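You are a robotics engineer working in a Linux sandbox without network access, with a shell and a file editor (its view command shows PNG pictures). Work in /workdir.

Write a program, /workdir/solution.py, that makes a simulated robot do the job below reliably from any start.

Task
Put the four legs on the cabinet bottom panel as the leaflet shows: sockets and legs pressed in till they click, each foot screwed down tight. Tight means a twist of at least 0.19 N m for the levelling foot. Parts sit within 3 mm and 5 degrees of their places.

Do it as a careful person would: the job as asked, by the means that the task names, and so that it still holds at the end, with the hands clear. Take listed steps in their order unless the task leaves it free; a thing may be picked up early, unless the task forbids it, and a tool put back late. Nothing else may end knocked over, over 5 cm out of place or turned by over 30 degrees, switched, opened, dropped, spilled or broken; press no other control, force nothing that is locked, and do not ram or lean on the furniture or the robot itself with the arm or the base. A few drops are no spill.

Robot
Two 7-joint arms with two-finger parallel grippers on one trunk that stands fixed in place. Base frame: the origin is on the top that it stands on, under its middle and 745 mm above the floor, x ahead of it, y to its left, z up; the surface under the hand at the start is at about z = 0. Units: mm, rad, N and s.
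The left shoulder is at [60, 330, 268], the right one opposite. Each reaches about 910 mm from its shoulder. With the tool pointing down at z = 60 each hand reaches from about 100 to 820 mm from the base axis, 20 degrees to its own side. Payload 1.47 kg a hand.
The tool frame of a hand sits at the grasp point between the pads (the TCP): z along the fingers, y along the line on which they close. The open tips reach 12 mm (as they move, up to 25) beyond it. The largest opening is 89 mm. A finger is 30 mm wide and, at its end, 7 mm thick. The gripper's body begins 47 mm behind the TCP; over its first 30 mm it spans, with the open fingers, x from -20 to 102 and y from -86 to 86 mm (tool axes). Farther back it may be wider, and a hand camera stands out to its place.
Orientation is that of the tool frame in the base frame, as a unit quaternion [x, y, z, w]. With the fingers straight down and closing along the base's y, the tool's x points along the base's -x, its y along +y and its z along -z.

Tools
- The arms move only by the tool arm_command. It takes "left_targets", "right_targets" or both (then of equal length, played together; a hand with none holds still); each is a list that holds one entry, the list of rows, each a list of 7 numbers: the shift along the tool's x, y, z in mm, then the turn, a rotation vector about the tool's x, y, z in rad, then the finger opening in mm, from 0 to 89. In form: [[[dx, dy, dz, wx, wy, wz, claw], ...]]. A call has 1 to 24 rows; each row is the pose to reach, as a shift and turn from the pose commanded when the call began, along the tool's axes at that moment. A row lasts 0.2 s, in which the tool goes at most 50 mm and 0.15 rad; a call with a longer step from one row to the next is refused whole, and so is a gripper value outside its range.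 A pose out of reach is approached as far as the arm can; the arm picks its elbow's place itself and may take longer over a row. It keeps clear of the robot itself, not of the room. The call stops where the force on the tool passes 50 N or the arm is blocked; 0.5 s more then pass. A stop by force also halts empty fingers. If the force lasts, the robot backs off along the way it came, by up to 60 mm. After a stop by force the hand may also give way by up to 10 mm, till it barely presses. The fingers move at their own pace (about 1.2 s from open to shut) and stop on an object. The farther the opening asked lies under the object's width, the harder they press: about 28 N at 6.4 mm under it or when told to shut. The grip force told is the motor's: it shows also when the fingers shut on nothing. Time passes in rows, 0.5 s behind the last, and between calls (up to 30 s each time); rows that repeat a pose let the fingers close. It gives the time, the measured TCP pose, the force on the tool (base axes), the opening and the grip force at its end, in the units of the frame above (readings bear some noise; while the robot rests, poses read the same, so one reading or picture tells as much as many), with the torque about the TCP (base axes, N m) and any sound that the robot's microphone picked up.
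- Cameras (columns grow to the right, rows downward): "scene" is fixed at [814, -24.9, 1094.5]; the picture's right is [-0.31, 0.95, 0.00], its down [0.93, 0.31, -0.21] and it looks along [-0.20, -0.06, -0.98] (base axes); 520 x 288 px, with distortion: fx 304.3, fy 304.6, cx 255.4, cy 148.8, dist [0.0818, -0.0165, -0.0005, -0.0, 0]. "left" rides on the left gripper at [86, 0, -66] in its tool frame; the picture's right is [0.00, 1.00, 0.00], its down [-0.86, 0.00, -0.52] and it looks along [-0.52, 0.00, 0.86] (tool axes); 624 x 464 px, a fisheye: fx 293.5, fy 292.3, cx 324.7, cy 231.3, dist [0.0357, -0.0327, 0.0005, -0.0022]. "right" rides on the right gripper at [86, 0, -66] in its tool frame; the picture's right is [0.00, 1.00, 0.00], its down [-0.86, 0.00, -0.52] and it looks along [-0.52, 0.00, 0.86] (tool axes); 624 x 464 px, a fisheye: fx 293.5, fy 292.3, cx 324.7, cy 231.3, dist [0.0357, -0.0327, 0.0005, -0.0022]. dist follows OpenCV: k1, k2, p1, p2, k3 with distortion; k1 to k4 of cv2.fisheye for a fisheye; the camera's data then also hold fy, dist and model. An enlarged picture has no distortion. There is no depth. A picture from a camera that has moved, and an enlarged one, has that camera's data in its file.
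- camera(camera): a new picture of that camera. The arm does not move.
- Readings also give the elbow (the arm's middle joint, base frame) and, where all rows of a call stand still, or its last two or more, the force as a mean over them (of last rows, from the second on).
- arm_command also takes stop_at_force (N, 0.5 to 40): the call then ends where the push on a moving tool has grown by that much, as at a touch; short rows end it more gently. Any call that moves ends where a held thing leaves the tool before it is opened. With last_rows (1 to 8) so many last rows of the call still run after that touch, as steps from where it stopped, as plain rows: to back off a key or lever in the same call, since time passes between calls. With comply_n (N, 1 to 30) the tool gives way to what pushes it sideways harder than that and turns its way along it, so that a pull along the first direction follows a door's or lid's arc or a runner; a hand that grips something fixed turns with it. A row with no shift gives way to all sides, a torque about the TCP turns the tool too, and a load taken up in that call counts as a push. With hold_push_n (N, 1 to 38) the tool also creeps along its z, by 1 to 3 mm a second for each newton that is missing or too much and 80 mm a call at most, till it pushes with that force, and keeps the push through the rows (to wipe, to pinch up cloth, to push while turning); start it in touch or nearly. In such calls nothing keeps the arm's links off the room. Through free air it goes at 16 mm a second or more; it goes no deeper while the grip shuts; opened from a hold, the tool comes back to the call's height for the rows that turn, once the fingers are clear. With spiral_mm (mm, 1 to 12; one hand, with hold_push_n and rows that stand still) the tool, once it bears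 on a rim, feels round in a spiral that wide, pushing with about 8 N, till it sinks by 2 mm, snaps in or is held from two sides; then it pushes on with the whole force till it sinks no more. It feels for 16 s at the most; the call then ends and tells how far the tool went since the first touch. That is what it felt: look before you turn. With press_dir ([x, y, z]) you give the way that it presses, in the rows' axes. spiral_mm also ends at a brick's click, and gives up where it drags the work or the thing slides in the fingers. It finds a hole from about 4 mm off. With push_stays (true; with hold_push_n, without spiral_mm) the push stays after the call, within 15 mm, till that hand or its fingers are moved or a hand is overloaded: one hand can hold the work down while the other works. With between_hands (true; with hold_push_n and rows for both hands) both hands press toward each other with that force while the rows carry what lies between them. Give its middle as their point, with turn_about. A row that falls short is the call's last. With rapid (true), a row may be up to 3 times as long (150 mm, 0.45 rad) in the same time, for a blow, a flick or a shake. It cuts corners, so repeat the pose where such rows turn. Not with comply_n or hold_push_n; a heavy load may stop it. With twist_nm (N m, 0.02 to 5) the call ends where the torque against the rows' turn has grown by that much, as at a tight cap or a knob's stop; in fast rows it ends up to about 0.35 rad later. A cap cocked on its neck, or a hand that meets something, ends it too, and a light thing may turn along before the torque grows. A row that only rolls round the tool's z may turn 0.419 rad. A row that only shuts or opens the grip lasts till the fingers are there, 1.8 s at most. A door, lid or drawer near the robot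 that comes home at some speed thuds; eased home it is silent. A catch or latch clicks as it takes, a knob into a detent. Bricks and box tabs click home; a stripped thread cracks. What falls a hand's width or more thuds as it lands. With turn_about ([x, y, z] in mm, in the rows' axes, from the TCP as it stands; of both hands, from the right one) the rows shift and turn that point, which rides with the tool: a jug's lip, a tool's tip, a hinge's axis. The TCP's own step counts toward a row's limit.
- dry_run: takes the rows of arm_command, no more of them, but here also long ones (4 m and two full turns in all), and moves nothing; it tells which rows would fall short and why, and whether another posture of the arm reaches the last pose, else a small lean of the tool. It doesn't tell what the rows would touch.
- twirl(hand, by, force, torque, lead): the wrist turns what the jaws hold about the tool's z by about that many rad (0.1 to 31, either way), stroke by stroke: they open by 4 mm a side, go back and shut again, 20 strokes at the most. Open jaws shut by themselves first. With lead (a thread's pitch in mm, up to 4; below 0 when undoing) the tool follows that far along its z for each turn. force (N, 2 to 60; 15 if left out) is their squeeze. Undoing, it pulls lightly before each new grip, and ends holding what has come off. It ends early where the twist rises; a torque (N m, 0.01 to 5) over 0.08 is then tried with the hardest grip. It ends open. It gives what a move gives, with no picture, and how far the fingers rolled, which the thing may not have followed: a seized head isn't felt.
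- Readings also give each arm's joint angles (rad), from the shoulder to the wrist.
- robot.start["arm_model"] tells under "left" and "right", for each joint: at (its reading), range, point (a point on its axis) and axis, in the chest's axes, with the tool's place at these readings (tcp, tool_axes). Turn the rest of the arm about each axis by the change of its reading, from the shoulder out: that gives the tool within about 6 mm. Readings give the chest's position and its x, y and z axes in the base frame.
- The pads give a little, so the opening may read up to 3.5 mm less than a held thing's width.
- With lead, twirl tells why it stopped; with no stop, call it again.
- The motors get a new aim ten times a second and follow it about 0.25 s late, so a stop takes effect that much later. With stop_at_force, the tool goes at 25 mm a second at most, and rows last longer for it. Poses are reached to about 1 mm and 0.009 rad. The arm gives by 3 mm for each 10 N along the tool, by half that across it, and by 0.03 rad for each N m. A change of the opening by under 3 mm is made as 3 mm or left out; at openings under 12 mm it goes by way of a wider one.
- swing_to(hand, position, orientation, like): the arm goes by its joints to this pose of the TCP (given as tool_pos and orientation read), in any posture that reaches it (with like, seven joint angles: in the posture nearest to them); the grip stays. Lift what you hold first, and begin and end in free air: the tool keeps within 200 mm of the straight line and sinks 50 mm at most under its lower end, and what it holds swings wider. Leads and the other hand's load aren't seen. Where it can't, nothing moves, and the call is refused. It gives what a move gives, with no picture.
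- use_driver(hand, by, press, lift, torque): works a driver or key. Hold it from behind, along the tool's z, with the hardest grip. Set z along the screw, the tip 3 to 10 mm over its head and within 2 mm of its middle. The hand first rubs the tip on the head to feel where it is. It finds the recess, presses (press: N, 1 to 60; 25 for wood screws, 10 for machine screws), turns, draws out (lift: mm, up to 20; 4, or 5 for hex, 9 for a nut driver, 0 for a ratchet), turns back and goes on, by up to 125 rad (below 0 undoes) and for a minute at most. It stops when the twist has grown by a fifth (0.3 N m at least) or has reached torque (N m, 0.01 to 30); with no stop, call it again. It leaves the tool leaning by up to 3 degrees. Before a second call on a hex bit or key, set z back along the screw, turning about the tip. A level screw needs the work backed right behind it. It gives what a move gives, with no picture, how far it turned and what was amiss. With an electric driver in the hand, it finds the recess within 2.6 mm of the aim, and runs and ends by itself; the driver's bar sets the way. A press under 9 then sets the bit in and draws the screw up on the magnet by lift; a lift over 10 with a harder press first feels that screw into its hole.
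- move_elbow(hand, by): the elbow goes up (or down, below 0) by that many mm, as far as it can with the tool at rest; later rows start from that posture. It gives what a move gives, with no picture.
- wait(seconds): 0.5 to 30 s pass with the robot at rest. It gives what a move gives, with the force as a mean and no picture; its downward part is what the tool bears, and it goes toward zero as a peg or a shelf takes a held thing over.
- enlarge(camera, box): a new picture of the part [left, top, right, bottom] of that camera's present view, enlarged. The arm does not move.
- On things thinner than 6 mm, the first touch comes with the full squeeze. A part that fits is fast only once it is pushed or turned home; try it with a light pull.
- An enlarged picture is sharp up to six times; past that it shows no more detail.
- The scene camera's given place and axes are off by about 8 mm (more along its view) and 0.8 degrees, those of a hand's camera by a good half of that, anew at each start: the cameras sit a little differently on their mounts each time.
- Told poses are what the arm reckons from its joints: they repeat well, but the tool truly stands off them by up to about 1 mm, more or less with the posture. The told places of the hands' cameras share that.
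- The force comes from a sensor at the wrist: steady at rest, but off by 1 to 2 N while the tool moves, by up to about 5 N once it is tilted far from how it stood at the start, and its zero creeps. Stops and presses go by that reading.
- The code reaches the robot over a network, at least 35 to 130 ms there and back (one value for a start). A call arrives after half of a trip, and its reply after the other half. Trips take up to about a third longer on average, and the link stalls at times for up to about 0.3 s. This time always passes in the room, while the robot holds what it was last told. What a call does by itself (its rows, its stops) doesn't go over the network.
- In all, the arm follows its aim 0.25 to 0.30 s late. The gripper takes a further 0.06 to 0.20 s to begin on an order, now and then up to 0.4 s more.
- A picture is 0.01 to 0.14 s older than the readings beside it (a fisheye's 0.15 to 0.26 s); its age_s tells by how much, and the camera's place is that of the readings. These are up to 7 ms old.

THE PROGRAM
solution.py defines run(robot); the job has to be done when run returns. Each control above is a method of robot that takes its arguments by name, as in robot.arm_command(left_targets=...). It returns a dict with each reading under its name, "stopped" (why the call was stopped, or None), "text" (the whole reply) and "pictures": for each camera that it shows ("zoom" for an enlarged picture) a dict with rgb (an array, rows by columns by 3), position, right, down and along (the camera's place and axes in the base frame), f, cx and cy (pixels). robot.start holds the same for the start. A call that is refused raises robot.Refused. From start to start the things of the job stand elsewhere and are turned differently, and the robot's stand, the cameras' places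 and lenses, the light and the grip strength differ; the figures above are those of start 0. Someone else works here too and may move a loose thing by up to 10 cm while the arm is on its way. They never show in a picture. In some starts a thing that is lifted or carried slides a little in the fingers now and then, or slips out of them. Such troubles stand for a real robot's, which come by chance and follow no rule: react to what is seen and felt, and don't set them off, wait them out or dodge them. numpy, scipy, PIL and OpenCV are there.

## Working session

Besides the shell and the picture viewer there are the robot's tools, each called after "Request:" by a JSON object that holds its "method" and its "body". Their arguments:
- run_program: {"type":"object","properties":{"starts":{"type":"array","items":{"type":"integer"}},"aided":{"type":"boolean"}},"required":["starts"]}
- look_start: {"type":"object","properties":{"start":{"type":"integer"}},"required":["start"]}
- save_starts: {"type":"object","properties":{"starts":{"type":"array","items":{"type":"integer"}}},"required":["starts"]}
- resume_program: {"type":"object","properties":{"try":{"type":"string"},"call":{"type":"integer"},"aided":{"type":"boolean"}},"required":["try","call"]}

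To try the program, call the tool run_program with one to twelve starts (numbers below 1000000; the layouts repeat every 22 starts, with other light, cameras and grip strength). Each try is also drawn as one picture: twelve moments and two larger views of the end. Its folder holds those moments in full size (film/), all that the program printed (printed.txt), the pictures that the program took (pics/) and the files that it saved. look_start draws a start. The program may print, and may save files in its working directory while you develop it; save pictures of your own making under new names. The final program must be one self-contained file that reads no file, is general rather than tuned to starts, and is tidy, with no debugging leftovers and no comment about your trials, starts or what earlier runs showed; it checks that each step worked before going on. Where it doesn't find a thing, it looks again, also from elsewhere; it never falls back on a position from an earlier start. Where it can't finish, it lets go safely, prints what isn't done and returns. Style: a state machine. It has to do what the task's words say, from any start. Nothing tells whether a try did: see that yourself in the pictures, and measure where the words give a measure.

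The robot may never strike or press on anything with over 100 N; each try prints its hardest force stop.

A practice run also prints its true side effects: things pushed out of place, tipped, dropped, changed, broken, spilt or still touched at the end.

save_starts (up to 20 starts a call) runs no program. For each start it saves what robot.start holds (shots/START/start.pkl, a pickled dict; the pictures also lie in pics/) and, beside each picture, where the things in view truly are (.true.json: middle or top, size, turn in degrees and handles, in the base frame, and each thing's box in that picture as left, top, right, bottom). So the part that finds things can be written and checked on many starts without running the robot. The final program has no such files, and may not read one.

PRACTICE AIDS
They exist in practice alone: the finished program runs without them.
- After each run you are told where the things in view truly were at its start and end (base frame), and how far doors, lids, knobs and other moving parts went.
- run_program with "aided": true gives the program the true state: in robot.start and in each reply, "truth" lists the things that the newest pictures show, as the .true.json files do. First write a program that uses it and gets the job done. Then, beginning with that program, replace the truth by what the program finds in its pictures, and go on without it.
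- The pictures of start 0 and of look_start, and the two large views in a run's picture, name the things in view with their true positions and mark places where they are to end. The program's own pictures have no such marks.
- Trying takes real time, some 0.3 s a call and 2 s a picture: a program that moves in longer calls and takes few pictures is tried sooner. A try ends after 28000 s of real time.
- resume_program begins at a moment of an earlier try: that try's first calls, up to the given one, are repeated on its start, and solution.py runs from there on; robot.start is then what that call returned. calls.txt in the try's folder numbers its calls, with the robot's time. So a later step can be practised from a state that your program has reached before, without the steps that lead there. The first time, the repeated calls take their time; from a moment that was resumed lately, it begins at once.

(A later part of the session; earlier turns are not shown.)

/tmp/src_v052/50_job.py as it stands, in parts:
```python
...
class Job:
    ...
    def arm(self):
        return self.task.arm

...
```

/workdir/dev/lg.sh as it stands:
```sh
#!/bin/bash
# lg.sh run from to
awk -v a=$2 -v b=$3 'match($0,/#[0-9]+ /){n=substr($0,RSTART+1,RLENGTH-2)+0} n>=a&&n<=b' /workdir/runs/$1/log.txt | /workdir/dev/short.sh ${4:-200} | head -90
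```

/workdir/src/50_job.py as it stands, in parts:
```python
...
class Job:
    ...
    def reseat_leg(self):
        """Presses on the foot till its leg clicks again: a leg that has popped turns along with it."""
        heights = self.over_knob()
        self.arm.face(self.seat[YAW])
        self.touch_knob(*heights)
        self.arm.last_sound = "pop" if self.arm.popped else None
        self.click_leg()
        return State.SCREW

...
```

```bash
cd /workdir; cat dev/short.sh; grep -n "pop" runs/064*/printed.txt; echo; awk 'NR>=588 && NR<=612' runs/064_start102/log.txt | cut -c1-260; echo; awk 'NR>=567 && NR<=590' runs/064_start202/log.txt | cut -c1-260
```

```text
#!/bin/bash
sed -E "s/ e\[[^]]*\]//; s/ +/ /g; s/0\. /0 /g; s/stopped in row/STOP/; s/ \((left|right) hand\): the force on the tool changed.*(HEARD.*)/ \2/; s/ \((left|right) hand\): the force on the tool changed.*//; s/'stop_at_force'/saf/; s/'hold_push_n'/push/; s/\('leg socket'[^)]*\), //; s/cabinet //; s/levelling //" | cut -c1-${1:-200}
runs/064_start102/printed.txt:1:heard pop align the far left foot # 271
runs/064_start102/printed.txt:4:heard pop screw the near left foot # 426
runs/064_start202/printed.txt:2:heard pop tighten the far left foot # 328
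runs/064_start202/printed.txt:3:heard pop screw the near left foot # 406
runs/064_start202/printed.txt:4:heard pop align the far right foot # 448
runs/064_start206/printed.txt:1:heard pop align the far left foot # 266
runs/064_start206/printed.txt:2:heard pop align the far right foot # 421
runs/064_start50/printed.txt:1:heard pop align the far left foot # 277
runs/064_start50/printed.txt:2:heard pop align the far right foot # 449
runs/064_start50/printed.txt:3:heard pop tighten the far right foot # 511

  #422 582.1 l n2 [ 0.03 -0.04 -7.    0.    0.    0.   38.  ]  -> [404.3, 45.6, 181.1] tilt[-2 -8] F[-0.2, 0.1, -0.3] T[-0.01, -0.03, -0.01] g38.5 j7 -2.36 e[0.32 -0.03 0.37]  
  #423 585.1 l n12 [ 0.    0.    0.    0.    0.   -4.71 38.  ]  -> [404.7, 45.5, 181.6] tilt[ 2 -7] F[-0.2, 0.4, 0.0] T[-0.05, -0.02, -0.01] g38.5 j7 2.36 e[0.27 -0.03 0.42]  
  #424 586.1 l n2 [ 0.1  -0.57  2.    0.    0.    0.   38.  ]  -> [404.3, 46.2, 179.6] tilt[ 0 -6] F[-0.1, 0.3, 0.1] T[-0.03, -0.02, -0.01] g38.5 j7 2.35 e[0.27 -0.03 0.42]  
  #425 588.1 l n8 [ 0.04  0.    7.5   0.    0.    0.   38.  ] {'stop_at_force': 1.5} -> [403.9, 46.2, 175.3] tilt[ 0 -6] F[-0.3, 0.5, 0.4] T[-0.03, -0.04, -0.03] g38.5 j7 2.36 e[0.27 -0.02 0.42] stopped in row 7 (left hand): the force on the tool changed by as
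  #426 589.8 l n5 [ 0.   0.   0.   0.   0.   1.7 38. ] {'hold_push_n': np.float64(2.7)} -> [404.0, 45.9, 174.8] tilt[ 2 -4] F[-0.9, 0.5, 3.2] T[0.08, 0.05, -0.01] g38.5 j7 0.65 e[0.29 -0.02 0.40]  HEARD pop
  #427 590.8 l n2 [ 0.01  0.03 -7.    0.    0.    0.   38.  ]  -> [403.7, 45.8, 180.7] tilt[ 0 -4] F[0.2, 0.2, -0.1] T[-0.01, 0.04, -0.02] g38.5 j7 0.66 e[0.29 -0.03 0.40]  HEARD snap
TIGHTEN the near left foot
  #428 591.9 l n2 [ 0.43  0.27  0.45  0.    0.   -0.02 68.  ]  -> [404.0, 45.8, 179.5] tilt[ 2 -4] F[0.2, 0.3, 0.2] T[-0.04, 0.04, -0.02] g68.4 j7 0.68 e[0.29 -0.02 0.40]  
  #429 594.1 l n8 [-0.06 -0.12 30.25  0.    0.    0.   68.  ] {'stop_at_force': 3} -> [404.1, 45.8, 149.0] tilt[ 0 -4] F[-0.1, 0.6, 0.1] T[-0.07, 0.0, -0.02] g68.4 j7 0.70 e[0.29 0.03 0.40]  
  #430 595.1 l n2 [ 0.  0.  0.  0.  0.  0. 68.]  -> [404.4, 45.8, 149.4] tilt[ 2 -4] F[0.0, 0.6, 0.1] T[-0.07, 0.01, -0.02] g68.4 j7 0.70 e[0.29 0.02 0.40]  
  #431 look 74 left [('leg socket', [405.0, 45.0, 27.0], 90.0, 0), ('cabinet leg', [405.0, 45.0, 79.0], 88.0, 0), ('levelling foot', [405.0, 45.0, 129.0], 106.0, 0)]
     off centre 0.27
     locate ['FOOT'] [404.65  44.73 149.54] [0. 0. 0.] moved [ 0.52 -0.31 -0.71] share 0.86
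  #432 596.6 l n4 [ 0.15  0.22  0.    0.    0.    0.   68.  ]  -> [404.5, 45.9, 149.4] tilt[ 0 -4] F[-0.1, 0.4, -0.3] T[-0.05, -0.02, -0.02] g68.4 j7 0.70 e[0.29 0.02 0.40]  
  #433 look 75 left [('leg socket', [405.0, 45.0, 27.0], 90.0, 0), ('cabinet leg', [405.0, 45.0, 79.0], 88.0, 0), ('levelling foot', [405.0, 45.0, 129.0], 106.0, 0)]
     off centre 0.3
     locate ['FOOT'] [404.78  44.71 149.65] [0. 0. 0.] moved [ 0.65 -0.33 -0.6 ] share 0.84
  #434 598.2 l n4 [ 0.17  0.24  0.    0.    0.    0.   68.  ]  -> [404.7, 45.8, 149.6] tilt[ 0 -4] F[-0.2, 0.4, -0.2] T[-0.04, -0.02, -0.01] g68.4 j7 0.70 e[0.29 0.02 0.40]  
  #435 look 76 left [('leg socket', [405.0, 45.0, 27.0], 90.0, 0), ('cabinet leg', [405.0, 45.0, 79.0], 88.0, 0), ('levelling foot', [405.0, 45.0, 129.0], 106.0, 0)]
     off centre 0.36
     locate ['FOOT'] [404.72  44.75 149.63] [0. 0. 0.] moved [ 0.6  -0.3  -0.62] share 0.80
  #436 599.7 l n4 [ 0.01  0.29  0.    0.    0.    0.   68.  ]  -> [404.1, 45.1, 149.5] tilt[ 2 -4] F[-0.2, 0.2, -0.5] T[-0.02, -0.02, -0.02] g68.4 j7 0.70 e[0.29 0.02 0.40]  
  #437 look 77 left [('leg socket', [405.0, 45.0, 27.0], 90.0, 0), ('cabinet leg', [405.0, 45.0, 79.0], 88.0, 0), ('levelling foot', [405.0, 45.0, 129.0], 106.0, 0)]
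     off centre -0.29
     locate ['FOOT'] [404.88  44.84 149.49] [0. 0. 0.] moved [ 0.75 -0.2  -0.76] share 0.87

  #402 544.3 l n2 [-0.    0.03 -7.    0.    0.    0.   38.  ]  -> [404.2, 96.1, 182.2] tilt[-2  2] F[-0.4, -0.1, -0.2] T[0.0, -0.07, -0.01] g38.1 j7 -2.35 e[0.40 -0.12 0.20]  
  #403 547.3 l n12 [ 0.   0.   0.   0.   0.  -4.7 38. ]  -> [404.3, 95.9, 182.0] tilt[-6  5] F[-0.8, -0.2, 0.2] T[0.02, -0.12, -0.01] g38.1 j7 2.31 e[0.11 -0.13 0.47]  
  #404 548.3 l n2 [-0.11  0.09  1.9   0.    0.    0.   38.  ]  -> [404.5, 96.0, 180.0] tilt[-7  4] F[-0.5, -0.3, 0.2] T[0.05, -0.08, 0.0] g38.1 j7 2.31 e[0.11 -0.13 0.47]  
  #405 550.3 l n8 [-0.04  0.05  7.4   0.    0.    0.   38.  ] {'stop_at_force': 1.5} -> [404.4, 95.5, 175.8] tilt[-6  2] F[-0.5, 0.0, 0.3] T[0.01, -0.1, 0.0] g38.1 j7 2.31 e[0.11 -0.12 0.47] stopped in row 7 (left hand): the force on the tool changed by as muc
  #406 553.2 l n10 [ 0.    0.    0.    0.    0.    3.93 38.  ] {'hold_push_n': np.float64(2.8000000000000003)} -> [404.2, 95.5, 174.4] tilt[-1  2] F[-0.1, -0.6, 2.0] T[-0.07, -0.1, -0.01] g38.1 j7 -1.58 e[0.35 -0.11 0.24]  HEARD pop
  #407 554.2 l n2 [-0.01  0.01 -7.    0.    0.    0.   38.  ]  -> [404.0, 96.1, 180.4] tilt[-3  5] F[-0.6, 0.0, 0.2] T[0.01, -0.09, -0.01] g38.1 j7 -1.59 e[0.35 -0.12 0.24]  HEARD snap
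TIGHTEN the near left foot
  #408 556.0 l n6 [ 0.    0.    0.    0.    0.   -2.17 68.  ]  -> [403.9, 96.4, 180.3] tilt[-4  4] F[-0.8, -0.3, -0.4] T[0.06, -0.11, -0.02] g67.8 j7 0.56 e[0.22 -0.13 0.37]  
  #409 558.2 l n8 [ 0.12  0.12 31.05  0.    0.    0.   68.  ] {'stop_at_force': 3} -> [404.3, 96.0, 149.8] tilt[-4  6] F[-0.4, 0.0, 0.1] T[-0.01, -0.07, -0.01] g67.8 j7 0.58 e[0.22 -0.07 0.37]  
  #410 559.2 l n2 [ 0.  0.  0.  0.  0.  0. 68.]  -> [404.2, 96.0, 149.8] tilt[-4  6] F[-0.6, 0.0, 0.1] T[-0.01, -0.09, -0.01] g67.8 j7 0.58 e[0.22 -0.07 0.37]  
  #411 look 75 left [('leg socket', [405.0, 95.0, 27.0], 90.0, 0), ('cabinet leg', [405.0, 95.0, 79.0], 82.0, 0), ('levelling foot', [405.0, 95.0, 129.0], 118.0, 0)]
     off centre 1.47
     locate ['FOOT'] [404.37  94.28 150.01] [0. 0. 0.] moved [-0.02 -0.68 -0.24] share 0.91
  #412 560.7 l n4 [ 0.1   1.18  0.    0.    0.    0.   68.  ]  -> [403.9, 94.9, 149.6] tilt[-4  6] F[-0.6, 0.1, -0.2] T[-0.03, -0.09, -0.01] g67.8 j7 0.58 e[0.22 -0.07 0.37]  
  #413 look 76 left [('leg socket', [405.0, 95.0, 27.0], 90.0, 0), ('cabinet leg', [405.0, 95.0, 79.0], 82.0, 0), ('levelling foot', [405.0, 95.0, 129.0], 118.0, 0)]
     off centre 0.11
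     locate ['FOOT'] [404.49  94.18 149.86] [0. 0. 0.] moved [ 0.1  -0.77 -0.39] share 0.89
  #414 562.1 l n2 [ 0.  0.  0.  0.  0.  0. 60.]  -> [403.9, 94.9, 149.6] tilt[-4  6] F[-0.5, 0.1, -0.1] T[-0.02, -0.08, -0.01] g60.2 j7 0.58 e[0.22 -0.07 0.37]  
  #415 563.1 l n2 [ 0.  0.  0.  0.  0.  0. 57.]  -> [403.9, 94.9, 149.5] tilt[-4  6] F[-0.6, 0.1, -0.1] T[-0.02, -0.09, -0.01] g57.0 j7 0.58 e[0.22 -0.07 0.37]  
  #416 564.5 l n2 [0. 0. 0. 0. 0. 0. 0.]  -> [403.9, 94.7, 149.9] tilt[-4  4] F[-0.6, 0.2, 0.1] T[-0.04, -0.09, -0.01] g55.7 j7 0.58 e[0.22 -0.07 0.37]  
  #417 565.3 l n1 [0.   0.   0.   0.   0.   0.05 0.  ]  -> [403.9, 94.8, 149.8] tilt[-4  4] F[-0.5, -0.3, -0.2] T[0.04, -0.08, 0.14] g55.7 j7 0.54 e[0.23 -0.07 0.37]  
  #418 566.1 l n1 [0.   0.   0.   0.   0.   0.05 0.  ]  -> [403.9, 94.8, 149.8] tilt[-4  4] F[-0.6, 0.0, -0.1] T[0.0, -0.1, 0.16] g55.7 j7 0.49 e[0.23 -0.07 0.37]  
  #419 566.9 l n1 [0.   0.   0.   0.   0.   0.05 0.  ]  -> [403.9, 94.9, 149.8] tilt[-4  4] F[-0.6, -0.1, -0.2] T[0.01, -0.09, 0.22] g55.7 j7 0.44 e[0.23 -0.07 0.37]  
  #420 567.7 l n1 [0.   0.   0.   0.   0.   0.05 0.  ]  -> [403.9, 95.0, 149.8] tilt[-4  4] F[-0.6, -0.1, -0.1] T[0.0, -0.08, 0.24] g55.7 j7 0.39 e[0.23 -0.07 0.37]  
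```

```bash
cd /workdir; cat dev/stud_off.py; dev/lg.sh 064_start102 355 400 220
```

```text
_align = Job.align
_k = [0]
def _align2(self):
    s = _align(self)
    if s is State.SET_FOOT:
        _k[0] += 1; a = _k[0] * 1.3; d = 1.8 + 0.4 * (_k[0] % 3)
        self.arm.go(self.arm.position + [d * np.cos(a), d * np.sin(a), 0], within=0.5); _log('     offset', d, a)
    return s
Job.align = _align2
_set = Job.set_foot
def _set2(self):
    if self.task.end > 0:
        self.arm.lower(self.arm.position[Z] - self.over_home() + THREAD + 4, 2.5, step=1.5)
        if self.over_home() > THREAD + 10:
            self.arm.push(4, spiral_mm=2.5)
            view = self.arm.look(); arm = self.arm
            arm.jaw_middle = view.in_tool(fit([view], FOOT, self.hold.pose(arm), (X, Y, Z)).pose[:3])[Y]
            self.part = self.seat[:2] - self.hold.offset[Y] * arm.axes[:2, Y]
            self.let_go()
            return State.SCREW
    return _set(self)
Job.set_foot = _set2
MOST_VISITS = 5
 #355 475.0 l n4 [-0.63 0.06 -0.2 0 0 0 0 ] -> [402.2, 47.3, 181.6] tilt[0 6] F[0.1, 0.3, -0.1] T[-0.04, 0.02, -0.02] g55.4 j7 0.69 
 offset 2.6 2.6
SET_FOOT the near left foot
 #356 476.1 l n2 [0 0 0 0 0 0 0.] -> [402.2, 47.4, 181.6] tilt[0 6] F[0.1, 0.2, -0.2] T[-0.02, 0.03, -0.02] g55.4 j7 0.69 
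 #357 477.9 l n12 [-0 0.11 17.9 0 0 0 0 ] {saf: 2.5} -> [401.7, 47.6, 174.6] tilt[2 6] F[-0.2, -0.1, -0.2] T[-0.02, -0.07, -0.02] g55.4 j7 0.69 STOP 6
 #358 478.9 l n2 [0 0 0 0 0 0 0.] -> [401.6, 47.6, 174.6] tilt[0 6] F[-0.3, 0.2, 0.1] T[-0.05, -0.05, -0.02] g55.4 j7 0.69 
 #359 479.9 l n2 [-0.5 -0.02 -4. 0 0 0 0 ] -> [402.0, 47.7, 178.5] tilt[0 6] F[0.0, 0.3, 0.0] T[-0.04, 0.0, -0.02] g55.4 j7 0.69 
 #360 481.4 l n10 [-0 0.09 14.8 0 0 0 0 ] {saf: 2.5} -> [401.8, 47.6, 174.6] tilt[0 6] F[-0.3, 0.2, 0.5] T[-0.01, -0.01, -0.01] g55.4 j7 0.69 STOP 5
 #361 482.4 l n2 [0 0 0 0 0 0 0.] -> [401.8, 47.6, 174.6] tilt[0 6] F[-0.2, 0.1, 0.3] T[0.0, -0.01, -0.02] g55.4 j7 0.69 
 #362 483.5 l n2 [-0.38 0.1 -4. 0 0 0 0 ] -> [401.1, 46.9, 178.4] tilt[0 6] F[0.0, 0.4, -0.7] T[-0.05, 0.0, -0.02] g55.4 j7 0.69 
 #363 485.0 l n10 [-0 0.09 14.7 0 0 0 0 ] {saf: 2.5} -> [401.2, 47.0, 174.6] tilt[0 6] F[0.1, 0.3, 0.6] T[-0.04, 0.03, -0.02] g55.4 j7 0.69 STOP 5
 #364 486.1 l n2 [0 0 0 0 0 0 0.] -> [401.2, 47.0, 174.6] tilt[0 6] F[0.2, 0.0, 0.6] T[-0.01, 0.02, -0.03] g55.4 j7 0.69 
 #365 487.1 l n2 [ 0.12 0.23 -4. 0 0 0 0 ] -> [401.1, 47.1, 178.6] tilt[0 6] F[0.1, 0.0, -0.3] T[0.01, 0.02, -0.02] g55.4 j7 0.69 
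 #366 488.7 l n10 [-0 0.09 14.9 0 0 0 0 ] {saf: 2.5} -> [401.4, 46.9, 174.7] tilt[0 6] F[-0.1, 0.3, 0.7] T[-0.03, 0.01, -0.02] g55.4 j7 0.69 STOP 5
 #367 489.7 l n2 [0 0 0 0 0 0 0.] -> [401.4, 46.9, 174.7] tilt[0 6] F[-0.1, 0.3, 0.5] T[-0.04, 0.0, -0.03] g55.4 j7 0.69 
 #368 490.7 l n2 [-0.25 -0.15 -4. 0 0 0 0 ] -> [401.1, 47.2, 178.6] tilt[0 6] F[0.0, 0.5, -0.8] T[-0.07, 0.0, -0.03] g55.4 j7 0.69 
 #369 492.3 l n10 [-0 0.09 14.9 0 0 0 0 ] {saf: 2.5} -> [401.6, 47.1, 174.6] tilt[0 6] F[0.1, 0.5, 0.2] T[-0.05, 0.05, -0.02] g55.4 j7 0.69 STOP 5
 #370 493.3 l n2 [0 0 0 0 0 0 0.] -> [401.6, 47.1, 174.6] tilt[0 6] F[0.1, 0.5, 0.0] T[-0.07, 0.04, -0.02] g55.4 j7 0.69 
 #371 494.4 l n2 [ 0 -0.4 -4. 0 0 0 0 ] -> [401.1, 47.2, 178.8] tilt[0 6] F[0.1, 0.2, -0.3] T[-0.01, 0.02, -0.02] g55.4 j7 0.69 
 #372 496.0 l n11 [-0 0.09 15.1 0 0 0 0 ] {saf: 2.5} -> [401.2, 47.5, 174.5] tilt[0 6] F[-0.4, 0.6, 0.3] T[-0.03, 0.01, -0.02] g55.4 j7 0.69 STOP 6
 #373 497.0 l n2 [0 0 0 0 0 0 0.] -> [401.3, 47.3, 174.5] tilt[0 6] F[-0.1, 0.5, 0.1] T[-0.04, 0.01, -0.02] g55.4 j7 0.69 
 #374 498.1 l n2 [-0.25 -0.4 -4. 0 0 0 0 ] -> [400.2, 48.1, 178.5] tilt[0 6] F[-0.3, 0.1, 0.2] T[0.0, -0.04, -0.03] g55.4 j7 0.69 
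SETBACK its stud doesn't go in
RECOVER the near left foot
 #375 499.1 l n2 [0 0 0 0 0 0 0.] -> [400.1, 48.0, 178.4] tilt[0 6] F[-0.2, -0.1, 0.1] T[0.01, -0.02, -0.03] g55.4 j7 0.69 
 #376 500.1 l n2 [ 0 -0.22 -36.6 0 0 0 0 ] -> [400.4, 47.8, 215.5] tilt[0 6] F[-0.2, 0.6, -0.2] T[-0.08, -0.03, -0.03] g55.4 j7 0.68 
AIM the near left foot
 #377 501.1 l n2 [ 4.4 2.36 0.49 -0.01 0 0 0 ] -> [405.0, 45.8, 214.4] tilt[0 6] F[-0.1, 0.2, -0.6] T[-0.02, 0.0, -0.03] g55.4 j7 0.68 
 #378 look 71 left [('leg', [405.0, 45.0, 79.0], 90.0, 0), ('foot', [405.0, 46.0, 192.0], 90.0, 0)]
 held moved [-0.12 0.24 0 ] [0 0 0.] share 0.75
 locate ['LEG'] [404.13 45.04 131. ] [0.09 0 0 ] moved [-0.68 -0.42 0 ] share 0.66
ALIGN the near left foot
 #379 502.3 l n2 [-1.09 0.58 33.46 -0.01 0 0 0 ] -> [403.5, 45.4, 181.0] tilt[ 0 -6] F[0.1, 0.3, -0.4] T[-0.03, 0.01, -0.03] g55.4 j7 0.68 
 #380 look 72 left [('leg', [405.0, 45.0, 79.0], 90.0, 0), ('foot', [403.0, 45.0, 159.0], 90.0, 1)]
 locate ['FLANGE_FRONT'] [404.64 44.65 46. ] [0.09 0 0 ] moved [ 0.52 -0.39 0 ] share 1.00
 held moved [ 0.01 -0.1 -0.19] [0 0 0.] share 0.74
 #381 503.9 l n4 [-1.31 1.24 0.01 0 0 0 0 ] -> [402.3, 43.7, 181.0] tilt[ 0 -6] F[0.2, 0.2, -0.3] T[-0.02, 0.04, -0.01] g55.4 j7 0.69 
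 offset 1.8 3.9000000000000004
SET_FOOT the near left foot
 #382 504.9 l n2 [0 0 0 0 0 0 0.] -> [402.3, 43.8, 181.0] tilt[ 0 -6] F[0.2, 0.2, -0.3] T[-0.02, 0.04, -0.01] g55.4 j7 0.69 
 #383 507.1 l n12 [ 0 -0.1 17.13 0 0 0 0 ] {saf: 2.5} -> [403.1, 44.4, 172.7] tilt[ 2 -4] F[0.8, 1.3, 0.4] T[0.0, -0.08, -0.02] g55.4 j7 0.69 STOP 8
 #384 508.2 l n2 [0 0 0 0 0 0 0.] -> [402.9, 43.9, 173.2] tilt[ 2 -6] F[0.3, 1.1, 0.6] T[0.0, -0.05, -0.02] g55.4 j7 0.69 
 #385 509.2 l n2 [ 0.12 -0.97 -4.01 0 0 0 0 ] -> [403.0, 45.4, 177.3] tilt[ 0 -6] F[-0.2, 0.2, -0.5] T[-0.02, -0.02, -0.02] g55.4 j7 0.68 
 #386 511.1 l n9 [ 0 -0.08 13.43 0 0 0 0 ] {saf: 2.5} -> [403.4, 45.4, 172.2] tilt[ 4 -6] F[1.8, 0.3, -0.1] T[0.0, -0.12, -0.02] g55.4 j7 0.69 STOP 7
 #387 512.1 l n2 [0 0 0 0 0 0 0.] -> [403.2, 45.2, 172.4] tilt[ 4 -6] F[1.7, 0.6, 0.4] T[0.02, -0.07, -0.02] g55.4 j7 0.69 
 #388 513.1 l n2 [ 0.98 -0.23 -4. 0 0 0 0 ] -> [403.6, 45.3, 175.9] tilt[ 0 -6] F[-0.2, 0.4, -0.5] T[-0.05, -0.02, -0.02] g55.4 j7 0.68 
 #389 515.5 l n9 [ 0 -0.07 12.03 0 0 0 0 ] {saf: 2.5} -> [404.1, 45.5, 164.5] tilt[ 2 -8] F[1.2, -0.5, -0.1] T[-0.05, -0.05, -0.02] g55.4 j7 0.69 
 #390 look 73 left [('leg', [405.0, 45.0, 79.0], 90.0, 0), ('foot', [404.0, 45.0, 143.0], 90.0, 1)]
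 locate ['FLANGE_FRONT'] [404.83 44.55 46. ] [0.09 0 0 ] moved [ 0.71 -0.49 0 ] share 1.00
 #391 517.1 l n2 [ 0 0 0 0 0 0 75.3] -> [403.8, 45.4, 164.3] tilt[ 4 -8] F[0.1, 0.3, -0.1] T[-0.03, 0.02, -0.02] g75.2 j7 0.69 
SCREW the near left foot
 #392 517.9 l n1 [ 0.14 0.28 -34.95 0 0 0 75.3 ] -> [403.3, 45.5, 198.7] tilt[ 4 -8] F[-0.2, 0.4, 0.3] T[-0.05, -0.03, -0.01] g75.2 j7 0.68 
 #393 519.6 l n5 [ 0 0 0 0 0 -1.68 38. ] -> [403.3, 45.2, 199.0] tilt[ 4 -4] F[-0.2, 0.4, 0.2] T[-0.05, -0.02, -0.01] g38.5 j7 2.35 
 #394 521.0 l n4 [ 0.24 0.85 1.25 0 0 0 38. ] -> [404.6, 45.3, 197.6] tilt[ 5 -7] F[-0.6, -0.1, -0.1] T[0.02, -0.09, -0.02] g38.5 j7 2.35 
 #395 524.9 l n18 [ 0.13 -0.07 17.35 0 0 0 38. ] {saf: 1.5} -> [404.6, 45.0, 183.8] tilt[ 4 -4] F[-0.1, 0.6, 0.7] T[-0.05, 0.0, -0.02] g38.5 j7 2.35 STOP 17
 #396 528.3 l n12 [ 0 0 0 0 0 4.7 38. ] {push: np.float64(2.5)} -> [404.4, 45.0, 182.2] tilt[-4 -2] F[-0.9, 1.4, 2.3] T[0.01, -0.03, 0.02] g38.5 j7 -2.35 
 #397 529.3 l n2 [ 0.03 -0.01 -7. 0 0 0 38. ] -> [404.5, 45.8, 188.4] tilt[-4 -6] F[-0.1, 0.0, -0.2] T[0.0, -0.02, -0.02] g38.5 j7 -2.35 
 #398 532.3 l n12 [ 0 0 0 0 0 -4.7 38. ] -> [404.4, 45.2, 188.3] tilt[-1 -7] F[-0.2, 0.1, -0.4] T[-0.02, -0.03, -0.02] g38.5 j7 2.35 
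 #399 533.3 l n2 [ 0.36 -0.23 1.6 0 0 0 38. ] -> [405.0, 45.9, 187.2] tilt[-3 -6] F[-0.2, 0.3, 0.0] T[-0.03, -0.03, -0.03] g38.5 j7 2.35 
 #400 534.8 l n4 [-0.28 -0.91 0.5 0 0 0 38. ] -> [404.1, 45.2, 186.8] tilt[-3 -6] F[-0.1, 0.1, -0.4] T[-0.02, -0.01, -0.02] g38.5 j7 2.35 
```

```bash
cd /workdir; grep -l "^  HEARD" runs/0[4-6]*/log.txt | head; python3 - <<'E'
p='src/50_job.py'
s=open(p).read()
s=s.replace('''        self.arm.last_sound = "pop" if self.arm.popped else None
''','''        self.arm.last_sound = None
''')
open(p,'w').write(s)
E
cat src/20_shapes.py src/45_parts.py; cat dev/drop_s.py dev/drop.py
```

```text
# ---------------------------------------------------------------- shapes

BRIGHTER, DARKER, EITHER = 1, -1, 0   # how the picture changes outward across an edge
NEAR, FAR, ALL = 1, -1, 0             # on which side of a thing an edge shows


def edge_rows(points, outward, tangent, change, side=ALL, weight=1.0):
    """One row for each point of an edge: place, outward, tangent, change, side, weight."""
    count = len(points)
    return np.c_[points, np.broadcast_to(outward, (count, 3)), np.broadcast_to(tangent, (count, 3)),
                 np.tile([change, side, weight], (count, 1))]


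def ring(radius, z, change, side=ALL, weight=1.0, x=0.0, y=0.0, count=48):
    angles = np.arange(count) * 2 * np.pi / count
    outward = np.c_[np.cos(angles), np.sin(angles), np.zeros(count)]
    return edge_rows(radius * outward + [x, y, z], outward, np.cross(UP, outward), change, side, weight)


def border(half_x, half_y, z, change, side=ALL, corner=0.0, count=16):
    """The outline of a rectangle with rounded corners."""
    points, outward = [], []
    half = np.array([half_x, half_y, 0.0])
    for quarter in range(4):
        normal = turn(UP, quarter * np.pi / 2)[:, 0]
        along = np.cross(UP, normal)
        straight = abs(along @ half) - corner
        for share in np.linspace(-0.94, 0.94, count):
            points.append(normal * half + along * share * straight)
            outward.append(normal)
        for angle in np.linspace(0.2, 1.37, 5 if corner else 0):
            slant = np.cos(angle) * normal + np.sin(angle) * along
            points.append((normal + along) * (half - corner) + corner * slant)
            outward.append(slant)
    return edge_rows(np.array(points) + z * UP, outward, np.cross(UP, outward), change, side)


@dataclass
class Shape:
    """The edges of a thing, and the round bodies (radius, low z, high z) that can hide them."""
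    parts: list
    bodies: tuple = ()
    flank: int = None
    channel: str = "light"

    @property
    def points(self):
        return np.vstack(self.parts)[:, :3]

    def edges(self, eye):
        """The rows of the edges that an eye at this place in the shape's axes sees."""
        rows = np.vstack(self.parts + self.flanks(eye))
        points, sight = rows[:, :3], eye - rows[:, :3]
        seen = np.sign(np.sum(rows[:, 3:6] * sight, 1)) * rows[:, 10] >= 0
        rise = np.where(np.abs(sight[:, 2]) < 1e-6, 1e-6, sight[:, 2])
        nearest = -np.sum(points[:, :2] * sight[:, :2], 1) / np.sum(sight[:, :2] ** 2 + 1e-9, 1)
        for radius, low, high in self.bodies:
            enter, leave = np.sort([(low - points[:, 2]) / rise, (high - points[:, 2]) / rise], 0)
            enter = np.maximum(enter, 0.0)
            passing = points[:, :2] + sight[:, :2] * np.clip(nearest, enter, leave)[:, None]
            seen &= (leave <= enter) | (np.linalg.norm(passing, axis=1) > radius - 0.3)
        return rows[seen]

    def flanks(self, eye):
        """The lines along which the round bodies stand out from their background."""
        lines = []
        for radius, low, high in self.bodies if self.flank is not None else ():
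            distance = np.hypot(eye[0], eye[1])
            if distance < 2 * radius or high - low < 8:
                continue
            heights = np.arange(low + 2, high, 3.0)
            for sign in (1, -1):
                angle = np.arctan2(eye[1], eye[0]) + sign * np.arccos(radius / distance)
                outward = np.array([np.cos(angle), np.sin(angle), 0.0])
                lines.append(edge_rows(radius * outward + np.outer(heights, UP), outward, UP, self.flank))
        return lines


PANEL_TOP, PANEL_HALF = 18.0, (132.0, 230.0)
HOLDER_TOP, HOLDER_HALF = 22.0, (135.0, 90.0)
CORNER_X, CORNER_Y, PIN_Y, HOLE_RADIUS = 80.0, 170.0, 16.0, 4.8
SLOT_Y = 46.0

PANEL = Shape([border(*PANEL_HALF, 0, DARKER, count=30)])
HOLDER = Shape([border(*HOLDER_HALF, 0, DARKER, FAR), border(*HOLDER_HALF, -HOLDER_TOP, DARKER, NEAR)],
               channel="wood")
BARE_PANEL = Shape([border(*PANEL_HALF, 0, DARKER, FAR, count=30)]
                   + [ring(HOLE_RADIUS, 0, BRIGHTER, x=x, y=y + pin, count=16) for x in (-CORNER_X, CORNER_X)
                      for y in (-CORNER_Y, CORNER_Y) for pin in (-PIN_Y, PIN_Y)])
HOLE_PAIR = Shape([ring(HOLE_RADIUS, 0, BRIGHTER, y=y, count=24) for y in (-PIN_Y, PIN_Y)])
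FLANGE_FRONT = Shape([border(25.6, 29.3, -28, BRIGHTER, NEAR, 13, 10)])
FLANGE = Shape([border(26, 28.9, -23, BRIGHTER, FAR, 13, 10), *FLANGE_FRONT.parts], bodies=((21.5, -23, -2),))
SOCKET = Shape([ring(17.35, 0, BRIGHTER, weight=0.7), ring(16.25, -1.2, BRIGHTER, FAR, 0.7),
                ring(20.5, 0, DARKER, NEAR), ring(21.3, -0.7, EITHER, FAR, 0.5), *FLANGE.parts], FLANGE.bodies)
LEG = Shape([ring(17.4, 0, EITHER, weight=1.5), ring(13.2, 0, BRIGHTER, weight=0.6),
             ring(12.2, -1.15, BRIGHTER, FAR, 0.6), ring(20.25, -85, BRIGHTER, NEAR, 0.7)],
            bodies=((17.4, -82, -2), (20.25, -85, -82)), flank=BRIGHTER)
FOOT = Shape([ring(22.15, 0, BRIGHTER, FAR), ring(20.9, -0.6, DARKER, FAR), ring(26.6, 0.35, DARKER, NEAR, 0.7),
              ring(26.95, -0.15, EITHER, FAR, 0.7), ring(27.65, -13.4, EITHER, NEAR, 0.5)],
             bodies=((26.0, -14, -2),))

# The same parts as they look from any side, for one that has fallen.
LOOSE_SOCKET = Shape([ring(21.3, -0.5, EITHER, count=32), ring(16.8, 0, BRIGHTER, count=32)]
                     + [border(26, 29, z, EITHER, ALL, 13, 5) for z in (-23, -28)]
                     + [ring(4.5, -39, EITHER, weight=0.5, y=y, count=8) for y in (-PIN_Y, PIN_Y)],
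                     bodies=((21.5, -23, -0.5), (25.5, -28, -23)), flank=EITHER)
LOOSE_LEG = Shape([ring(17.4, 0, EITHER, count=32), ring(12.7, 0, BRIGHTER, count=24),
                   ring(20.25, -82, EITHER, count=32), ring(20.25, -85, EITHER, count=32),
                   ring(15.7, -105, EITHER, count=32)],
                  bodies=((17.4, -82, 0), (20.25, -85, -82), (16.0, -105, -85)), flank=EITHER)
LOOSE_FOOT = Shape([ring(27.3, -0.3, EITHER), ring(21.5, 0, EITHER, weight=0.5, count=24), ring(27.6, -13.6, EITHER),
                    ring(11.5, -42.5, EITHER, count=24)],
                   bodies=((27.3, -13.6, -0.3), (11.8, -42.5, -18)), flank=EITHER)


# ---------------------------------------------------------------- holding

@dataclass(frozen=True, eq=False)
class Kind:
    name: str
    shape: Shape
    length: float
    width: float        # between the fingers
    slot_x: float       # where its two slots lie along a holder
    stored_top: float   # the height of its top in a holder
    fitted_top: float   # and on the panel
    grip_rise: float    # of the TCP over its top
    seat: Shape         # what takes it
    seat_top: float
    aim_z: float        # of the TCP, so that the camera sees the seat past it
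    loose: Shape
    rests: tuple        # the tilts at which it comes to rest
    opening: float      # of the fingers round a fallen one
    grips: tuple        # for a fallen one: the height along it, and the least height that the fingers may reach
    free: tuple = (X, Y)   # what a picture tells of its pose


SOCKETS = Kind("socket", SOCKET, length=39.0, width=42.8, slot_x=95.0, stored_top=50.0, fitted_top=46.0,
               grip_rise=3.0, seat=HOLE_PAIR, seat_top=PANEL_TOP, aim_z=130.0, loose=LOOSE_SOCKET,
               rests=(0.0, 0.45, 1.8), opening=72.0, grips=((-10, -22), (-4, -22), (-25, -np.inf)), free=(X, Y, YAW))
LEGS = Kind("leg", LEG, length=105.0, width=34.7, slot_x=-95.0, stored_top=111.0, fitted_top=131.0,
            grip_rise=-11.0, seat=SOCKET, seat_top=46.0, aim_z=240.0, loose=LOOSE_LEG,
            rests=(0.0, 1.57), opening=55.0, grips=((-40, -81), (-20, -81), (-55, -np.inf)))
FEET = Kind("foot", FOOT, length=42.5, width=55.3, slot_x=0.0, stored_top=48.5, fitted_top=150.25,
            grip_rise=0.5, seat=LEG, seat_top=131.0, aim_z=215.0, loose=LOOSE_FOOT,
            rests=(0.0, 1.07), opening=71.0, grips=((-7, -np.inf),))


@dataclass
class Hold:
    """Where a part's top lies in the tool's frame, its axes there, and how far off the camera sees it."""
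    offset: np.ndarray
    axes: np.ndarray
    bias: np.ndarray
    askew: bool = False   # the part has to be gripped anew before it can be fitted

    @classmethod
    def of(cls, arm, pose, seen, askew=False):
        return cls(arm.axes.T @ (pose[:3] - arm.position), arm.axes.T @ axes_of(pose),
                   arm.axes.T @ (seen[:3] - pose[:3]), askew)

    def pose(self, arm):
        return pose_of(arm.position + arm.axes @ self.offset, arm.axes @ self.axes)

    def follow(self, arm, view, kind):
        """Takes the hold anew from a picture, and tells whether the part has slid in the fingers."""
        if not arm.holding:
            raise Setback("it has slipped out of the fingers")
        before = self.pose(arm) + np.r_[arm.axes @ self.bias, 0, 0, 0]
        match = refit_held(view, kind.shape, before, kind.free)
        if match.share < 0.5:
            return False
        self.offset = arm.axes.T @ (match.pose[:3] - arm.position) - self.bias
        self.axes = arm.axes.T @ axes_of(match.pose)
        self.askew = tilt_of(-self.axes[:, Z]) > 0.1
        return apart(match.pose, before) > 0.7 or np.abs(match.pose - before)[YAW:].max() > 0.02

    def tool_for(self, pose):
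        axes = axes_of(pose) @ self.axes.T
        return pose[:3] - axes @ self.offset, axes


def block(*spans):
    """Points that fill a box."""
    lines = [np.linspace(low, high, int(abs(high - low) / 16) + 2) for low, high in spans]
    return np.stack(np.meshgrid(*lines), -1).reshape(-1, 3)


def hand_points(opening):
    """Points that fill the fingers, the gripper's body, the camera and the wrist, in the tool's frame."""
    half = opening / 2
    finger = np.vstack([block((-15, 15), (half, half + 9), (0, FINGER_REACH)),
                        block((-15, 15), (half, half + 18), (-20, 0)),
                        block((-18, 18), (half, half + 40), (-PALM, -20))])
    return np.vstack([finger, finger * [1, -1, 1], block((-22, 22), (-86, 86), (-77, -PALM)),
                      block((22, 102), (-30, 30), (-120, -PALM)), block((-45, 45), (-45, 45), (-200, -77)),
                      block((-70, 70), (-70, 70), (-300, -200))])


LEAFLET_SLOPE = 2.75   # it leans back toward the robot


class Terrain:
    """How high the things (shape, pose) stand at each place. The room beyond them is out of bounds."""

    def __init__(self, things):
        ground, ys = table_grid(0.0), [pose[Y] for shape, pose in things if shape is HOLDER]
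        self.heights = np.clip((LEAFLET_X - ground[..., X]) * LEAFLET_SLOPE, 0.0, 300.0)
        self.heights[(ground[..., Y] < min(ys) - 150) | (ground[..., Y] > max(ys) + 150)] = 1000.0
        self.heights[ground[..., X] > BRINK_X + 110] = 1000.0
        for shape, pose in things:
            beyond = np.abs((ground - pose[:3]) @ axes_of(pose)) - np.abs(shape.points).max(0)
            self.heights = np.maximum(self.heights, pose[Z] * (beyond[..., :2].max(-1) < 3))

    def clears(self, points):
        cells = (points[:, :2] - [TABLE_X[0], TABLE_Y[0]]) / MAP_STEP
        return (points[:, Z] > ndimage.map_coordinates(self.heights, cells.T, order=0, mode="nearest") + 1).all()


MOST_LEAN = 1.05
APPROACH = 45.0   # along the fingers, to and from a part
YAWS, BENDS = np.radians(np.arange(-180, 180, 15)), np.radians(np.arange(-170, 180, 10))


def best_first(ways):
    return [(position, axes) for _, position, axes in sorted(ways, key=lambda way: way[0])]


def grips_along(kind, along):
    """Where fingers that point this way can grip a part, in its own frame, and how far short of a full grip."""
    for (height, floor), short in product(kind.grips, (0, 5, 10, 15, 20)):
        tcp = height * UP - short * along
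        lowest = tcp[Z] + min(FINGER_REACH * along[Z], -PALM * along[Z]) - 15 * abs(along[X])
        if lowest > floor and ((kind.loose.points - tcp) @ along).min() > 3 - PALM:
            yield tcp, short


def ways_to_pick(kind, pose, terrain):
    """The tool's poses, best first, in which it can take a fallen part and then turn it upright."""
    hand, ways = hand_points(kind.opening), []
    for bend in BENDS:
        bent = facing() @ turn(ASIDE, bend)
        grips = []
        for tcp, short in grips_along(kind, bent[:, Z]):
            stands = abs(bend) < MOST_LEAN and (tcp[Z] + hand @ bent[Z]).min() > 3 - kind.length
            grips.append((bend ** 2 + 0.02 * short + 2 * (not stands), tcp))
        for spin in YAWS:
            spun = axes_of(pose) @ turn(UP, spin)
            axes = spun @ bent
            lean = tilt_of(-axes[:, Z])
            for cost, tcp in sorted(grips, key=lambda grip: grip[0]) if lean < MOST_LEAN else ():
                position = pose[:3] + spun @ tcp
                if all(terrain.clears(position + (hand - back * UP) @ axes.T) for back in (0, APPROACH)):
                    ways.append((cost + lean ** 2 + 0.03 * abs(yaw_of(axes)), position, axes))
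                    break
    return best_first(ways)


def ways_to_set_down(kind, hold, spot, side, terrain):
    """The tool's poses, best first, in which a held part stands at a spot, or else lies with its top to one side."""
    bend = np.arctan2(hold.axes[X, Z], -hold.axes[Z, Z])
    hand, part, ways = hand_points(kind.opening), hold.offset + kind.loose.points @ hold.axes.T, []
    for rest, off, yaw in product(kind.rests, (0.0, 0.06, 0.12, 0.3, 0.5), YAWS):
        lean = bend - np.copysign(rest + off, bend)
        if abs(lean) > MOST_LEAN or (rest == 0 and off > 0.15):
            continue
        axes = facing(yaw) @ turn(ASIDE, lean)
        points, top = part @ axes.T, axes @ hold.axes[:, Z]
        position = np.r_[spot[:2] - points[:, :2].mean(0), PANEL_TOP - points[:, Z].min()]
        if terrain.clears(position + 3 * UP + hand @ axes.T):
            ways.append((5 * (rest + off) - side * top[Y] + 0.01 * abs(yaw), position, axes))
    return best_first(ways)




# practice only: lets some parts go on their way to the panel, once each
_dropped = set()
_aim = Job.aim
def _aim_drop(self):
    arm, task, kind = self.arm, self.task, self.kind
    rng = _D.setdefault('rng', np.random.default_rng(int(abs(arm.robot.start['left_tool_pos'][0]) * 10)))
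    if task not in _dropped:
        _dropped.add(task)
        if rng.random() < DROP[kind.name]:
            goal = task.spot(0)[:3]; z = max(kind.aim_z, 170.); arm.rise(z); goal[Z] = z
            shift = arm.axes.T @ (goal - arm.position); n = int(np.ceil(np.linalg.norm(shift) / 40)); k = rng.integers(0, n)
            rows = [[*map(float, shift * min(1, (i + 1) / n)), 0., 0., 0., 0. if i < k else kind.width + 8] for i in range(min(n + 2, k + 3))]
            arm.note(arm.robot.arm_command(**{arm.name + '_targets': [rows]})); arm.claw = kind.width + 8
            _log('DROPPED', task, k, n); print('dropped', task, '#', _D['calls'])
            raise Setback('dropped on purpose')
    return _aim(self)
Job.aim = _aim_drop
DROP = dict(socket=0.5, leg=0.3, foot=0.4)
DROP = dict(socket=1.0, leg=0, foot=0)
_plan = Job.plan
def _plan_s(self):
    st = _plan(self)
    return State.PARK if self.kind is not SOCKETS else st
Job.plan = _plan_s


# practice only: lets some parts go on their way to the panel, once each
_dropped = set()
_aim = Job.aim
def _aim_drop(self):
    arm, task, kind = self.arm, self.task, self.kind
    rng = _D.setdefault('rng', np.random.default_rng(int(abs(arm.robot.start['left_tool_pos'][0]) * 10)))
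    if task not in _dropped:
        _dropped.add(task)
        if rng.random() < DROP[kind.name]:
            goal = task.spot(0)[:3]; z = max(kind.aim_z, 170.); arm.rise(z); goal[Z] = z
            shift = arm.axes.T @ (goal - arm.position); n = int(np.ceil(np.linalg.norm(shift) / 40)); k = rng.integers(0, n)
            rows = [[*map(float, shift * min(1, (i + 1) / n)), 0., 0., 0., 0. if i < k else kind.width + 8] for i in range(min(n + 2, k + 3))]
            arm.note(arm.robot.arm_command(**{arm.name + '_targets': [rows]})); arm.claw = kind.width + 8
            _log('DROPPED', task, k, n); print('dropped', task, '#', _D['calls'])
            raise Setback('dropped on purpose')
    return _aim(self)
Job.aim = _aim_drop
DROP = dict(socket=0.5, leg=0.3, foot=0.4)
```

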